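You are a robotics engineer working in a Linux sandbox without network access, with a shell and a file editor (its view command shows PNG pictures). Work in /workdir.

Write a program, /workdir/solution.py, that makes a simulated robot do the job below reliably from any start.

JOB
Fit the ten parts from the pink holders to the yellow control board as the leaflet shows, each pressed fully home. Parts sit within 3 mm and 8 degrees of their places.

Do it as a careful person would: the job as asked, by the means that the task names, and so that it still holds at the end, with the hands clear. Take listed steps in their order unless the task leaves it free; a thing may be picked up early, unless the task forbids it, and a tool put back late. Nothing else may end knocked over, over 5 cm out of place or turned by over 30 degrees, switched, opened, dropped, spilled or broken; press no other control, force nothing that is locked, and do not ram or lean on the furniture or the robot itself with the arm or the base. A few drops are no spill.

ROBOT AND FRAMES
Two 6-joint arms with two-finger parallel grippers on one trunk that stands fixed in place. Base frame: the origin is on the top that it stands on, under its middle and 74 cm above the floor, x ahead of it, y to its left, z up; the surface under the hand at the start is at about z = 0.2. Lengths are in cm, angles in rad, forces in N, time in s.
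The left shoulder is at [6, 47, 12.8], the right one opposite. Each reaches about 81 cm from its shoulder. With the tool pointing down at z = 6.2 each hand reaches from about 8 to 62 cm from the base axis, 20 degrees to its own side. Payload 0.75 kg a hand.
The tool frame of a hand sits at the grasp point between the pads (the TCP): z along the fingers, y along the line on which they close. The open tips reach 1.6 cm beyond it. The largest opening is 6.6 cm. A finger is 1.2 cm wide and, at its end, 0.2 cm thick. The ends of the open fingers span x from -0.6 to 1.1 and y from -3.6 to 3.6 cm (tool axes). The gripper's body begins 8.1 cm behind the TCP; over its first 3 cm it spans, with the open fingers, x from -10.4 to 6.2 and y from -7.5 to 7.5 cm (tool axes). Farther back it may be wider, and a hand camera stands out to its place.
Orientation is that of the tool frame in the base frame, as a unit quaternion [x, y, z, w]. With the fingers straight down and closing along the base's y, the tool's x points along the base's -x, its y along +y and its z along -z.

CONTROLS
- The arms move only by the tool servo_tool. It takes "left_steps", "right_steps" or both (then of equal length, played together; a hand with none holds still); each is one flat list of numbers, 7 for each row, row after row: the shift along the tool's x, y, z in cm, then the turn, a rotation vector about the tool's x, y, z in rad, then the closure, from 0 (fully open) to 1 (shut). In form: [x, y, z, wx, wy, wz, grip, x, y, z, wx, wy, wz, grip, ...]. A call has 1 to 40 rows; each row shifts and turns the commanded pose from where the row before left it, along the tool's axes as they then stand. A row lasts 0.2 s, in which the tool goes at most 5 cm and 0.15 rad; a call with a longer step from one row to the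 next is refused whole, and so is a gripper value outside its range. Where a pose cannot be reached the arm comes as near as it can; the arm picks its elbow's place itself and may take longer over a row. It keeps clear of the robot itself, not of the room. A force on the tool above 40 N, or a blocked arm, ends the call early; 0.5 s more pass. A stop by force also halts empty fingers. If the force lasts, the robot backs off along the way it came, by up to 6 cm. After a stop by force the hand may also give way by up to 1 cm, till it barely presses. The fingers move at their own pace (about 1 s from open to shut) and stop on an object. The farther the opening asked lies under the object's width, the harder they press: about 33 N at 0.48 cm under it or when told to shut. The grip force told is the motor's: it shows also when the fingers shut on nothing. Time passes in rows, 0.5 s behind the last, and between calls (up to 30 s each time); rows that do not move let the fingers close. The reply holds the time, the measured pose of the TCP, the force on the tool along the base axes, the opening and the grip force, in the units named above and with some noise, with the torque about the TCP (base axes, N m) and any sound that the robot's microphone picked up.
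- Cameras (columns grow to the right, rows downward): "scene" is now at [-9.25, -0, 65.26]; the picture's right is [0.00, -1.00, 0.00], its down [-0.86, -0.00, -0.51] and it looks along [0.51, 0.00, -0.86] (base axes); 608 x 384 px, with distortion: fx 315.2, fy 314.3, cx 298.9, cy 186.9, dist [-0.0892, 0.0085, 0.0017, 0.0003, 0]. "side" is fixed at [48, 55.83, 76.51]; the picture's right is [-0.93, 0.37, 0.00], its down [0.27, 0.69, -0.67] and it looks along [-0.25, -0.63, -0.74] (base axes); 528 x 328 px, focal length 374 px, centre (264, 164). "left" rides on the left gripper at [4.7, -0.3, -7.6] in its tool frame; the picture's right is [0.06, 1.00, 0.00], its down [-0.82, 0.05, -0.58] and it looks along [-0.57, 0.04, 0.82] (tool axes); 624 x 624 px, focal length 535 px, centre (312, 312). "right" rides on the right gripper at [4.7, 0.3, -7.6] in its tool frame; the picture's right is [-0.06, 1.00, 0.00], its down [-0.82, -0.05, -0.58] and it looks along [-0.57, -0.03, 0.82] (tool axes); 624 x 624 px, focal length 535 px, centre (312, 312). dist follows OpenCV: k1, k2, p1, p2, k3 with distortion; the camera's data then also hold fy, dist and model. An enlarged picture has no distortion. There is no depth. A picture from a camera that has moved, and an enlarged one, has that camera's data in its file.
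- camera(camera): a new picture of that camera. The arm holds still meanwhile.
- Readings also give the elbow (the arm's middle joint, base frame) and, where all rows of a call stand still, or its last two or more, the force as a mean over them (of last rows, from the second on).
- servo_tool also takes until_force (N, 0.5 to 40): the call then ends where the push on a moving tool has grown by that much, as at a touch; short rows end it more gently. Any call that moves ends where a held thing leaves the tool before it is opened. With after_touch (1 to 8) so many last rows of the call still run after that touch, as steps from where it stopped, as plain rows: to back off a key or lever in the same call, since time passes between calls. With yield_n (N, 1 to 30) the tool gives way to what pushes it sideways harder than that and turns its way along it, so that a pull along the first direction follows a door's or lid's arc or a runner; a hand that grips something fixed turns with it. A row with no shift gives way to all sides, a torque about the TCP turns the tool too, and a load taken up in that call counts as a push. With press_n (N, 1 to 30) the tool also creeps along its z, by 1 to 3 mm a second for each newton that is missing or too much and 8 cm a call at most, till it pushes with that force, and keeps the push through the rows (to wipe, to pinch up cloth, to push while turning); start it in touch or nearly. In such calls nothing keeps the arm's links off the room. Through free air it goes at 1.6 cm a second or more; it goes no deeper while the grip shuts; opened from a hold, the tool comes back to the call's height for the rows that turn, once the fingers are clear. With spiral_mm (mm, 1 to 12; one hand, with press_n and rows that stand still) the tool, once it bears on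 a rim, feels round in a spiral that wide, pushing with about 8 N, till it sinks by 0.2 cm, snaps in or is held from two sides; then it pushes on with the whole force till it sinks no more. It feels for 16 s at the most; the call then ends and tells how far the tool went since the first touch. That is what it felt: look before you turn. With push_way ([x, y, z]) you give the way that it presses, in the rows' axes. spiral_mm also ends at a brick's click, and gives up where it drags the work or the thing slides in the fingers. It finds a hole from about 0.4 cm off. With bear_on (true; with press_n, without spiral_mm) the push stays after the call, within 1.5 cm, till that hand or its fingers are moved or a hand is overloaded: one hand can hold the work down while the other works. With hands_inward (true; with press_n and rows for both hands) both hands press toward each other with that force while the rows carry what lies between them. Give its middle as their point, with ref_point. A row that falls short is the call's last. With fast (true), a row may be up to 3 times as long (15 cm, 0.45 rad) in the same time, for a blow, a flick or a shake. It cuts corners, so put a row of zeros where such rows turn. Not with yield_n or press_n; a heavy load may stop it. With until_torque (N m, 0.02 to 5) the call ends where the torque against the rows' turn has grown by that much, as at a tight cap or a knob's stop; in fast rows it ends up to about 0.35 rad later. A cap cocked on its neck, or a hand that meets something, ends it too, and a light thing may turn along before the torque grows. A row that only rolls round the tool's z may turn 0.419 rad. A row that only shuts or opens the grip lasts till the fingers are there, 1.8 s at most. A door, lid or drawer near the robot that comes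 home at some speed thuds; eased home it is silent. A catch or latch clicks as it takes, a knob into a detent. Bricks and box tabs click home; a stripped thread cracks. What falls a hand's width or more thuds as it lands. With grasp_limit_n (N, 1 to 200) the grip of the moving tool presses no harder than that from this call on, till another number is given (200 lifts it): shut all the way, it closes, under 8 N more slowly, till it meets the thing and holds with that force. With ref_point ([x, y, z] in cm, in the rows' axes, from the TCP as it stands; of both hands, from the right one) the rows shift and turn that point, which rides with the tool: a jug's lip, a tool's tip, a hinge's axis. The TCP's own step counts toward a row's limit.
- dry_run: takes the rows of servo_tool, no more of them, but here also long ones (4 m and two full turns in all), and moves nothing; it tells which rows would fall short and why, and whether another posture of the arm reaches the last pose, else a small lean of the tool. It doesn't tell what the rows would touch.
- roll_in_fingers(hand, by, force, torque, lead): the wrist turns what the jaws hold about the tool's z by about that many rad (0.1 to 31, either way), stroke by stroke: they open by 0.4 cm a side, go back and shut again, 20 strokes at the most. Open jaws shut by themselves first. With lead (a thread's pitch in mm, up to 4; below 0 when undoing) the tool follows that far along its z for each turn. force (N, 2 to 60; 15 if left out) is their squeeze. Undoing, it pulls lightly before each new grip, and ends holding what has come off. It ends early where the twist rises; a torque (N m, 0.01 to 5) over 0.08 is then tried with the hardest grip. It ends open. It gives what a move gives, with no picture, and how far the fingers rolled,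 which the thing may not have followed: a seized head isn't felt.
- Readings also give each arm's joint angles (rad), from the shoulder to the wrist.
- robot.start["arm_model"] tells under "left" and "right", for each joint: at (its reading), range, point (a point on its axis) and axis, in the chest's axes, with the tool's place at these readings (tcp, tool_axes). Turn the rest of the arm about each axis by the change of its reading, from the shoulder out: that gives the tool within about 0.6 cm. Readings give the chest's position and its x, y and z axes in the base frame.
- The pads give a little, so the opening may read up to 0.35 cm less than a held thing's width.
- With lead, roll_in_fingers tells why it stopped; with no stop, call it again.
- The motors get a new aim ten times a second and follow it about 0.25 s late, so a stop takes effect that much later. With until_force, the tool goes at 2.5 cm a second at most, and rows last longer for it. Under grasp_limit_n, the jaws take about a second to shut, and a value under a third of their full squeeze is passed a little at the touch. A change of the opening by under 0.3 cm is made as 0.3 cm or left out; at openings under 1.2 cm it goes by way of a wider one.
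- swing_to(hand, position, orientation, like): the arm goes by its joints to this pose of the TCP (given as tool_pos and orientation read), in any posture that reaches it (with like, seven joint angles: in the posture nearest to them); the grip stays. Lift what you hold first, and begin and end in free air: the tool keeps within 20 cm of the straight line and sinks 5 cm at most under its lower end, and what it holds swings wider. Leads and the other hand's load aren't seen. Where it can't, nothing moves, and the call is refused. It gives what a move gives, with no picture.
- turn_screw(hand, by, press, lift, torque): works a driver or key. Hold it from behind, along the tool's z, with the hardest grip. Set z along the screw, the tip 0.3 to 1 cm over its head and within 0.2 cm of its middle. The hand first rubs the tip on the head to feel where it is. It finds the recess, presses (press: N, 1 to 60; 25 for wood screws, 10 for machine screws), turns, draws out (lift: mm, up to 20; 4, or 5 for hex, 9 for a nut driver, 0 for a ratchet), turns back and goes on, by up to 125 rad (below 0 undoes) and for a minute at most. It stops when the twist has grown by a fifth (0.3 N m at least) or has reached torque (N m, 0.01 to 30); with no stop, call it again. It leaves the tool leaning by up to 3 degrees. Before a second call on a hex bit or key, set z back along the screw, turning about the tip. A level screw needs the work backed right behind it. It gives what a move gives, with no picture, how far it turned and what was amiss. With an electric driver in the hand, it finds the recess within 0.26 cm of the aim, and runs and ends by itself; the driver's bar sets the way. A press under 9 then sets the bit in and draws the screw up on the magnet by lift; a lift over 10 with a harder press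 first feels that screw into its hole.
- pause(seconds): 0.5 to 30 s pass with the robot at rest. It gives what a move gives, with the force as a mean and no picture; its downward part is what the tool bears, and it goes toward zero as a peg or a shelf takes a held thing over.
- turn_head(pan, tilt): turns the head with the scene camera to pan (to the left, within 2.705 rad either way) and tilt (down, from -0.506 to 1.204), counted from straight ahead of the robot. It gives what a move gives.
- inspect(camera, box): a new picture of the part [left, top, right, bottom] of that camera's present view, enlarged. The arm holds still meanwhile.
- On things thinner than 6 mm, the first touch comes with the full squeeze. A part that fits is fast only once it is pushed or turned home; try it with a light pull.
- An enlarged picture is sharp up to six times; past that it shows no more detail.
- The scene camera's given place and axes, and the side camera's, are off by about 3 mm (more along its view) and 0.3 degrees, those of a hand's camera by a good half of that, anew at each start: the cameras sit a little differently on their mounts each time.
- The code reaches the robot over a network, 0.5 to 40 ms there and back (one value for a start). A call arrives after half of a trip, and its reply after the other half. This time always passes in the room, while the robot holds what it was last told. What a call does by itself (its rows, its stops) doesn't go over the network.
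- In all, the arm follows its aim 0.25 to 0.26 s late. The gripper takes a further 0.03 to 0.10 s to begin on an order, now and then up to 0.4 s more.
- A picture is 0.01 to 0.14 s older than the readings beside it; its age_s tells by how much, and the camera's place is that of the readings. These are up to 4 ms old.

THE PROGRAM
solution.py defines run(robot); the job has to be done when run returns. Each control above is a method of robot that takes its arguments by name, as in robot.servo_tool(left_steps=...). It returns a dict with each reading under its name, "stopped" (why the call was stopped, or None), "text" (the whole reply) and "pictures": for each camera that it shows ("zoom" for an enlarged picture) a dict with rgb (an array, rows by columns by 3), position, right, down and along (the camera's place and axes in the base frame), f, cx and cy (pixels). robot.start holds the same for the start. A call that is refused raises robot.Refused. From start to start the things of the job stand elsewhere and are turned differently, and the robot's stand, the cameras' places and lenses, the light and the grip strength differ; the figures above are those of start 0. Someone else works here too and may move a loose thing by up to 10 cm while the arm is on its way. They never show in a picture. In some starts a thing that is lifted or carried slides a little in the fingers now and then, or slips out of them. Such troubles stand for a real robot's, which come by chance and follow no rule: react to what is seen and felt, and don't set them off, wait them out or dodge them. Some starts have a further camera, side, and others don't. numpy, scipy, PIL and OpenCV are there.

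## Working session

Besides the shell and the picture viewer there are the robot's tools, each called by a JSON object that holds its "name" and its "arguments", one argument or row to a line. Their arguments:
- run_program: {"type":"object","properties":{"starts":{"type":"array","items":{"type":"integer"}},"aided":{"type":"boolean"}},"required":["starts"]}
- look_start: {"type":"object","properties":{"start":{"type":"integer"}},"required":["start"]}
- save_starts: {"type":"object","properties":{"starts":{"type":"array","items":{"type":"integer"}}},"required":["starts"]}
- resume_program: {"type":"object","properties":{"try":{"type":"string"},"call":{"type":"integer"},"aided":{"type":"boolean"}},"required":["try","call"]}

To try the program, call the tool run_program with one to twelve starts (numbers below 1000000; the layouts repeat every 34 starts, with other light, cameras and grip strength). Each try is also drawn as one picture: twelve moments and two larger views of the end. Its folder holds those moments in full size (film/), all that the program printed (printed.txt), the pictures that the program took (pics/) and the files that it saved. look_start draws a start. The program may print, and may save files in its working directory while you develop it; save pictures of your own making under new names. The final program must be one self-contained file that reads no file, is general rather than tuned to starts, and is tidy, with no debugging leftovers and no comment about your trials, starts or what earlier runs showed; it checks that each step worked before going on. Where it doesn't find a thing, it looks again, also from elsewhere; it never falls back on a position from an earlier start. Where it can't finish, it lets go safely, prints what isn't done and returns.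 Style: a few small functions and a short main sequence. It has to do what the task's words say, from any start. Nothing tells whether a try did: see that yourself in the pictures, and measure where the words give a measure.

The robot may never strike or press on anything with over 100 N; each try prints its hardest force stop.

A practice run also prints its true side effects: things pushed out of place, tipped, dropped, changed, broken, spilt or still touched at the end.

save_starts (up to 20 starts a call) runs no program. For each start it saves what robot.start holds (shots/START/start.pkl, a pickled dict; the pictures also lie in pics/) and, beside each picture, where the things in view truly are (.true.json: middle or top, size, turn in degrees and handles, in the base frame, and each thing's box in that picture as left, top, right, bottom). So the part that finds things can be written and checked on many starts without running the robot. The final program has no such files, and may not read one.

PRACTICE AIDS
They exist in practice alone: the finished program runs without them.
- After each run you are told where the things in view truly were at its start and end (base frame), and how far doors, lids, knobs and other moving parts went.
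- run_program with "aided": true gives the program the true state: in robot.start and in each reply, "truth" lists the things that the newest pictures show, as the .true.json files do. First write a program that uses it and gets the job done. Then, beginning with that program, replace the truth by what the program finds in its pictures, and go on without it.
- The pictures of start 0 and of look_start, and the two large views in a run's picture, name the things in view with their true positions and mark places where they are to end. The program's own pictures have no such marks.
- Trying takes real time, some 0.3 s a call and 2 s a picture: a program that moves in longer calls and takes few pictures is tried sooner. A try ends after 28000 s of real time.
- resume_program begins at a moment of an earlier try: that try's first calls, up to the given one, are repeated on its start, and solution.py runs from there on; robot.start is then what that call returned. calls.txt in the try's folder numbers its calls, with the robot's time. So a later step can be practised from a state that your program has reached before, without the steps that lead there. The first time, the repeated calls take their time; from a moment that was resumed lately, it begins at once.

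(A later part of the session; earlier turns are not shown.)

```bash
cd /workdir; ls; wc -l src/*.py; df -h . | tail -1
```

```text
build.py
data
dev
old
pics
runs
shots
solution.py
src
start0
tmp
tools_montage.py
  133 src/10_geometry.py
  101 src/20_solids.py
  124 src/30_models.py
  280 src/40_vision.py
  269 src/50_arm.py
  217 src/60_cell.py
  189 src/70_plans.py
  405 src/80_skills.py
   64 src/90_main.py
 1782 total
/dev/vda        252G   11G   71G  13% /
```

```bash
cd /workdir; cat build.py; cat src/10_geometry.py src/50_arm.py
```

```text
import glob,sys,re
src=''.join(open(f).read() for f in sorted(glob.glob('/workdir/src/*.py')))
if 'final' in sys.argv:
    src=''.join(l for l in src.splitlines(True) if '#DBG' not in l)
    open('/workdir/solution.py','w').write(src.rstrip()+'\n')
else:
    open('/workdir/dev/sol.py','w').write(src)
    open('/workdir/solution.py','w').write(src+''.join(open(f'/workdir/dev/{a}.py').read() for a in sys.argv[1:]))
import sys,os; sys.path.insert(0,"/workdir/dev"); os.environ["OMP_NUM_THREADS"]=os.environ["OPENBLAS_NUM_THREADS"]="1" #DBG
"""Fits ten loose parts to the control board.

Parts and board are known as simple solids whose edges are fitted to the pictures. A part that lies
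on its side is stood upright by passing it from one hand to the other. It is then steered into its
socket by the hand camera, pressed home with the fingertips and checked. Lengths are in cm.
"""
import collections
import functools
import itertools

import cv2
import numpy as np
from numpy.linalg import inv, norm
from scipy.optimize import least_squares
from scipy.spatial import ConvexHull
from scipy.spatial.transform import Rotation

import dbg #DBG
PI, UP = np.pi, np.array([0, 0, 1.0])


class Setback(Exception):
    """A step did not work out; it may be tried afresh."""


# ---------------------------------------------------------------- geometry

def unit(v):
    return v / (norm(v, axis=-1, keepdims=True) + 1e-12)


def rot(x=0.0, y=0.0, z=0.0):
    """The rotation matrix of a rotation vector."""
    return cv2.Rodrigues(np.array([x, y, z], float))[0]


def rotvec(R):
    return Rotation.from_matrix(R[:3, :3]).as_rotvec()


def frame(R=np.eye(3), p=(0, 0, 0)):
    T = np.eye(4)
    T[:3, :3], T[:3, 3] = R, p
    return T


def shift(x=0.0, y=0.0, z=0.0):
    return frame(p=(x, y, z))


def turn(x=0.0, y=0.0, z=0.0):
    return frame(rot(x, y, z))


def apply(T, points):
    return np.asarray(points) @ T[:3, :3].T + T[:3, 3]


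def between(A, B, share):
    return frame(A[:3, :3] @ rot(*share * rotvec(inv(A) @ B)), A[:3, 3] + share * (B - A)[:3, 3])


def difference(A, B):
    """Shift and turn that lead from pose B to pose A, along the world's axes."""
    return np.r_[(A - B)[:3, 3], rotvec(A[:3, :3] @ B[:3, :3].T)]


def alike(A, B, tolerance):
    """Whether two poses place the points within a few cm of their origin about equally."""
    return norm(difference(A, B) * [1, 1, 1, 3, 3, 3]) < tolerance


def on_ray(eye, point, height):
    """Where the line of sight through a point reaches a height."""
    return eye + (point - eye) * (height - eye[2]) / np.minimum(point[..., 2:] - eye[2], -3)


def raising(direction):
    """The smallest rotation that makes a direction point up."""
    n = unit(np.array(direction, float))
    axis = unit(np.cross(n, [0, 0, 1])) if abs(n[2]) < 0.99999 else np.array([1.0, 0, 0])
    return rot(*axis * np.arccos(np.clip(n[2], -1, 1)))


# ---------------------------------------------------------------- kinematics

UPPER_ARM, FOREARM, HAND = 30.594, 30.0, 20.0
SHOULDERS = {"left": np.array([6, 47, 12.8]), "right": np.array([6, -47, 12.8])}
JOINT_LOW = np.array([-2.9, -1.5, 0.3, -2.2, 0.3, -2.96])
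JOINT_HIGH = np.array([2.9, 1.33, 2.8, 2.2, 2.1, 2.96])
WALL = -53.3
DOWN = np.diag([-1.0, 1, -1])


def chain(side, q):
    """Elbow, wrist and tool pose at the joint angles q."""
    upper = rot(z=q[0]) @ rot(y=q[1])
    fore = upper @ rot(y=q[2])
    tool = fore @ rot(z=q[3]) @ rot(y=q[4]) @ rot(z=q[5])
    elbow = SHOULDERS[side] + UPPER_ARM * upper[:, 2]
    wrist = elbow + FOREARM * fore[:, 2]
    return elbow, wrist, frame(tool, wrist + HAND * tool[:, 2])


def forward(side, q):
    return chain(side, q)[2]


def backward(side, T):
    """The joint angles for a tool pose; a pose out of reach gives a straight elbow."""
    wrist = T[:3, 3] - HAND * T[:3, 2] - SHOULDERS[side]
    d = np.clip(norm(wrist), 1, UPPER_ARM + FOREARM - 1e-6)
    azimuth = np.arctan2(wrist[1], wrist[0])
    lift = np.arccos(wrist[2] / norm(wrist)) - np.arccos((UPPER_ARM**2 + d * d - FOREARM**2) / (2 * UPPER_ARM * d))
    bend = np.arccos((d * d - UPPER_ARM**2 - FOREARM**2) / (2 * UPPER_ARM * FOREARM))
    W = (rot(z=azimuth) @ rot(y=lift + bend)).T @ T[:3, :3]
    return np.array([azimuth, lift, bend, np.arctan2(W[1, 2], W[0, 2]), np.arccos(np.clip(W[2, 2], -1, 1)),
                     np.arctan2(W[2, 1], -W[2, 0])])


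def jacobian(side, q, point):
    """How a point of the tool shifts and turns with each joint."""
    here = forward(side, q) @ shift(*point)
    return np.array([difference(forward(side, q + 1e-4 * step) @ shift(*point), here) for step in np.eye(6)]).T / 1e-4


def leeway(side, q):
    """How far the nearest joint is from the end of its useful range, or the right elbow from the wall beside it."""
    elbow = SHOULDERS[side][1] + (UPPER_ARM * np.sin(q[1]) - 6) * np.sin(q[0])
    return min((q - JOINT_LOW).min(), (JOINT_HIGH - q).min(), (elbow - WALL) / 10)


# ---------------------------------------------------------------- one arm

STILL = np.array([0.5, 0.6, 1, 2, 2, 4]) * 1e-3
STIFFNESS = np.array([240, 240, 240, 60, 60, 30]) * 100.0
PARKED = {"left": frame(DOWN, (24, 36, 20)), "right": frame(DOWN, (30, -36, 20))}


class Arm:
    """Works in true poses: it makes up for the joints' zero errors, their sag and their friction."""

    def __init__(self, cell, side):
        self.cell, self.side = cell, side
        self.offset, self.base, self.fix, self.bias = np.zeros(6), np.zeros(3), np.eye(4), np.zeros(6)
        self.aim = self.joints()
        self.given_mount = self.mount = inv(self.pose()) @ camera_pose(cell.robot.start["pictures"][side])
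        self.grip, self.gain, self.held, self.misses = 0.0, np.ones(3), None, []

    @property
    def other(self):
        return self.cell.arms["left" if self.side == "right" else "right"]

    @property
    def gap(self):
        return self.cell.reply[self.side + "_finger_gap"]

    @property
    def hand(self):
        return hand_shape(round(self.gap, 1))

    def joints(self):
        reply = self.cell.reply
        R = Rotation.from_quat(reply[self.side + "_orientation"]).as_matrix()
        return backward(self.side, frame(R, reply[self.side + "_tool_pos"])) + self.offset

    def pose(self, q=None):
        return self.fix @ shift(*self.base) @ forward(self.side, self.joints() if q is None else q)

    def solve(self, T):
        return backward(self.side, inv(self.fix @ shift(*self.base)) @ T)

    def leeway(self, T):
        return leeway(self.side, self.solve(T) - self.offset)

    def aim_for(self, q, way):
        """The aim that brings joints to q, turning these ways: it leads them against the arm's weight and friction."""
        elbow, wrist, _ = chain(self.side, q)
        lever = (0.25 * elbow + 0.75 * wrist - SHOULDERS[self.side])[:2] @ [np.cos(q[0]), np.sin(q[0])]
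        sag, slack = np.array([[0, 2.2 + 0.43 * lever, 9, 0, 0, 0], [3.5, 2 + 0.22 * lever, 6, 2.5, 1.5, 5]]) * 1e-3
        return q - self.offset + self.bias - sag + slack * np.sign(way)

    def play(self, aims, rest=1, **options):
        """Sends the joints through these aims."""
        rows = []
        for aim in aims:
            for count in itertools.count(1):
                poses = [forward(self.side, self.aim + (aim - self.aim) * k / count) for k in range(count + 1)]
                steps = [inv(a) @ b for a, b in zip(poses, poses[1:])]
                if all(norm(step[:3, 3]) < 3.5 and np.trace(step) > 2 + 2 * np.cos(0.14) for step in steps):
                    break
            rows += [[*step[:3, 3], *rotvec(step), self.grip] for step in steps]
            self.aim = aim
        rows += [[0] * 6 + [self.grip]] * rest
        for first in range(0, len(rows), 40):
            numbers = [float(number) for row in rows[first:first + 40] for number in row]
            self.cell.reply = self.cell.robot.servo_tool(**{self.side + "_steps": numbers}, **options)
            dbg.moved(self) #DBG
            if self.cell.reply["stopped"]:
                self.aim = self.joints() - self.offset
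                return False
        return True

    def open(self, gap):
        self.grip = float(np.clip(1 - gap / OPENING, 0, 1))
        self.play([])

    def glide(self, goal, pace=1.0, learn=True):
        """Goes straight to a pose, `pace` cm a row. Learns from where it comes to rest, unless it touches."""
        start, target = self.pose(), self.solve(goal)
        way, change = difference(goal, start), target - self.joints()
        count = int(max(norm(way[:3]) / pace, norm(way[3:]) / 0.1)) + 1
        moving = np.abs(change) > STILL
        done = self.play([np.where(moving, self.aim_for(self.solve(between(start, goal, (k + 1) / count)), change), self.aim)
                          for k in range(count)])
        if done and learn:
            self.bias = self.bias + 0.5 * moving * np.clip(target - self.joints(), -0.015, 0.015)
        return done

    def settle(self, goal, tolerance, pace=1.0):
        """Glides to a pose and corrects what is left, a few times at most."""
        for attempt in range(5):
            moved, error = self.glide(goal, pace), norm(difference(goal, self.pose())[:3])
            if not moved or (attempt > 2 and error > 0.6):
                raise Setback(f"the {self.side} arm met something")
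            if error < tolerance * (1 + attempt / 4):
                break

    def dive(self, drop, force, point):
        """Lowers a point of the tool by `drop`, and then loads the joints' springs with a force straight down."""
        J = jacobian(self.side, self.joints(), point)
        low, load = self.aim - drop * inv(J)[:, 2], -force * J[2] / STIFFNESS
        self.play([(self.aim + low) / 2, low, low + load / 2, low + load], rest=5)

    def push(self, force, point, rows=3, rest=1):
        """Sets the joints' springs so that a point of the tool presses straight down with this force."""
        q = self.joints()
        goal = self.aim_for(q, np.array([0, 1, 1, 0, 0, 0]) * force) - force * jacobian(self.side, q, point)[2] / STIFFNESS
        return self.play(np.linspace(self.aim, goal, rows + 1)[1:], rest)

    def press(self, forces, point):
        """Bears down harder and harder till something snaps home, and eases off again. Tells whether it snapped."""
        for force in forces:
            going = self.push(force, point)
            snapped = "snap" in self.cell.reply["text"]
            dbg.say("push", force, self.cell.reply[self.side + "_contact_force"], apply(self.pose(), point), snapped) #DBG
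            if snapped or not going:
                break
        if going:
            self.push(force, point, 1)
            dbg.say("push", force, self.cell.reply[self.side + "_contact_force"], apply(self.pose(), point)) #DBG
        self.push(0, point, rest=3)
        return snapped

    def room(self, T, hand):
        """The least gap between the hand at this pose and the table, the things on it and the other hand."""
        gaps = [apply(T, hand.corners)[:, 2].min() - MAT, clearance(hand, T, self.cell.world)]
        relative = inv(self.other.pose()) @ T
        return min(gaps + [clearance(hand, relative, self.other.hand)] * bool(norm(relative[:3, 3]) < 40))

    def detours(self, goal):
        """Lists of poses by way of which the hand might go to the goal, simplest first."""
        side = np.sign(SHOULDERS[self.side][1])
        ends = [[[], [shift(z=max(2, 14 - T[2, 3])) @ T], [T @ shift(z=-8)], [shift(y=9 * side) @ T]] for T in (self.pose(), goal)]
        ways = [first + middle + last for middle in ([], [frame(DOWN, (24, 16 * side, 18))], [PARKED[self.side]])
                for first in ends[0] for last in ends[1]]
        return sorted(ways, key=len)

    def route(self, goal):
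        """The joint angles by way of which the arm gets to a pose through free air, or None."""
        needed = min(3.0 if self.held else 1.5, self.room(self.pose(), self.hand) - 0.3, max(0, self.room(goal, self.hand)) - 0.3)
        best = (min(needed, 0.5) - 1e-6, None)
        for stops in self.detours(goal):
            path = [self.joints()] + [self.solve(T) for T in stops + [goal]]
            samples = np.vstack([np.linspace(a, b, 3 + int(np.abs(b - a) @ [20, 20, 15, 8, 8, 4]))[1:]
                                 for a, b in zip(path, path[1:])])
            if min(leeway(self.side, q - self.offset) for q in samples) < min(-0.05, leeway(self.side, self.aim) - 0.02):
                continue
            rooms = list(itertools.takewhile(lambda room: room > best[0], (self.room(self.pose(q), self.hand) for q in samples)))
            best = (min(rooms), path) if len(rooms) == len(samples) else best
            if best[1] and best[0] >= needed:
                break
        return best[1]

    def travel(self, goal, path=None):
        path = path or self.route(goal)
        if path is None:
            raise Setback(f"no clear way for the {self.side} arm")
        if not self.play([self.aim_for(b, b - a) for a, b in zip(path, path[1:])], rest=2):
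            raise Setback(f"the {self.side} arm met something")
        if np.abs(self.joints() - path[-1]).max() > 0.07:
            self.play([], rest=5)
        if np.abs(self.joints() - path[-1]).max() > 0.07:
            dbg.say("OFF", (self.joints() - path[-1]) * 1e3) #DBG
            self.aim = self.aim_for(self.joints(), 0)
            raise Setback(f"the {self.side} arm was held up")

    @property
    def parked(self):
        return norm(difference(self.pose(), PARKED[self.side])[:3]) < 4

    def park(self):
        """Goes out of the way, and there sets the commanded pose outright, as a knock may have shifted it."""
        self.fix = np.eye(4)
        if not self.parked:
            self.travel(PARKED[self.side])
            T = forward(self.side, self.aim)
            self.cell.reply = self.cell.robot.swing_to(
                hand=self.side, position=T[:3, 3].tolist(), orientation=Rotation.from_matrix(T[:3, :3]).as_quat().tolist(),
                like=list(self.cell.reply[self.side + "_joint angles"]))
            dbg.moved(self) #DBG

    def view(self, target=None, zoom=1.0):
        """A picture of the hand camera, enlarged about a point."""
        robot, picture = self.cell.robot, self.cell.robot.start["pictures"][self.side]
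        if zoom > 1:
            local = apply(inv(self.pose() @ self.mount), target)
            reply = robot.inspect(camera=self.side, box=zoom_box(picture, local, zoom))
        else:
            reply = robot.camera(camera=self.side)
        view = self.posed(next(iter(reply["pictures"].values())))
        dbg.shot(view, view.picture, reply, self) #DBG
        return view

    def posed(self, picture):
        q = backward(self.side, camera_pose(picture) @ inv(self.given_mount)) + self.offset
        blockers = [(hand_shape(round(self.gap, 1), False), self.pose(q)), (self.other.hand, self.other.pose())]
        view = View(picture, self.pose(q) @ self.mount, self.gain, blockers)
        view.joints, view.tool = q, self.pose(q)
        return view

    def board_view(self, hiding, target=None, zoom=1.0):
        """A view of the board, by which the arm also corrects its idea of where it is."""
        view, cell = self.view(target, zoom), self.cell
        view.blockers += cell.on_board() + hiding
        board, share = fit_board(view, cell.board, 12)
        dbg.state['share'] = share; old = view #DBG
        if share > 0.15:
            self.fix = cell.board @ inv(board) @ self.fix
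        view = self.posed(view.picture)
        dbg.shot(view, view.picture, dict(truth=old.truth), self) #DBG
        view.blockers += cell.on_board() + [(BOARD, cell.board)]
        return view

    def viewpoint(self, target, heading, slant, distance):
        """The tool pose from which the hand camera looks at a point, with this heading and slant from the vertical."""
        R = rot(z=heading) @ DOWN @ rot(y=0.61 - slant)
        return frame(R, target - R @ (self.mount[:3, 3] + distance * self.mount[:3, 2]))

    def look(self, target, heading, slant=0.6, distance=17.0, drawback=lambda eye: 0.0):
        """Brings the camera as near to the wanted viewpoint as it can get, counting each eye point's drawback too."""
        options = []
        for swing, tilt, back in itertools.product(np.arange(-8, 8) * PI / 8, (0.1, 0.35, 0.6, 0.85, 1.05), (0, 5, 10)):
            T = self.viewpoint(target, (heading or 0.0) + swing, tilt, distance + back)
            if self.leeway(T) > 0.03:
                options.append((abs(swing) * (heading is not None) + 1.5 * abs(tilt - slant) + 0.12 * back
                                + drawback((T @ self.mount)[:3, 3]), T))
        free = (T for _, T in sorted(options, key=lambda option: option[0]) if self.room(T, self.hand) > 2)
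        for T in itertools.islice(free, 12):
            if path := self.route(T):
                return self.travel(T, path)
        raise Setback(f"the {self.side} hand cannot look there")

    def calibrate(self):
        """Finds the joints' zero errors from views of the board."""
        board, sign, sights, gains = self.cell.board, np.sign(SHOULDERS[self.side][1]), [], []
        for heading, slant, distance, y in ((0, 0.6, 26, 0), (-1.5, 0.8, 22, -2), (-1.2, 0.35, 20, 4), (-2.8, 0.6, 19, 3),
                                            (1.5, 0.6, 19, 3), (0.2, 0.85, 18, 5), (0, 0.45, 17, -3)):
            self.look(apply(board, [0, sign * y, 0]), sign * heading, slant, distance)
            view = self.view()
            T, share = fit_board(view, board, 96 if len(sights) < 3 else 48)
            dbg.draw("calibrate", view, [(BOARD, T)], share, difference(T, board)) #DBG
            if share > 0.25:
                gains.append(white_balance(view, T) * self.gain)
                self.gain = np.median(gains, axis=0)
                sights.append((view.joints - self.offset, board @ inv(T) @ view.pose))
                self.adjust(sights)
        self.park()
        if len(sights) < 4:
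            raise Setback(f"the {self.side} camera did not make out the board")

    def adjust(self, sights):
        """Fits the zero errors, the base and the camera mount to pairs of joint readings and true camera poses."""
        def misfit(values):
            self.offset, self.base = values[:6], values[6:9]
            self.mount = self.given_mount @ frame(rot(*values[12:]), values[9:12])
            errors = [difference(self.pose(q + self.offset) @ self.mount @ shift(z=12), seen @ shift(z=12)) for q, seen in sights]
            return np.r_[np.ravel(errors / np.repeat([0.1, 0.004], 3)), values / np.repeat([0.05, 0.05, 0.4, 0.15, 0.003], 3)]
        residue = misfit(least_squares(misfit, np.zeros(15), loss="soft_l1", f_scale=2, x_scale="jac").x)
        dbg.say("adjust", self.offset * 1e3, self.base, difference(self.mount, self.given_mount)[:3], np.abs(residue[:-15]).reshape(-1, 6).max(0)) #DBG


def zoom_box(picture, local, zoom):
    """The box of a camera's picture that is enlarged about a point, given in the camera's axes."""
    flat, size = local[:2] / local[2], np.array(picture["rgb"].shape[1::-1])
    k1, k2 = picture.get("dist", (0, 0))[:2]
    pixel = flat * (1 + k1 * (flat @ flat) + k2 * (flat @ flat) ** 2) * picture["f"] + [picture["cx"], picture["cy"]]
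    corner = np.clip(pixel - size / zoom / 2, 0, size - size / zoom)
    return [int(value) for value in (*corner, *(corner + size / zoom))]
```

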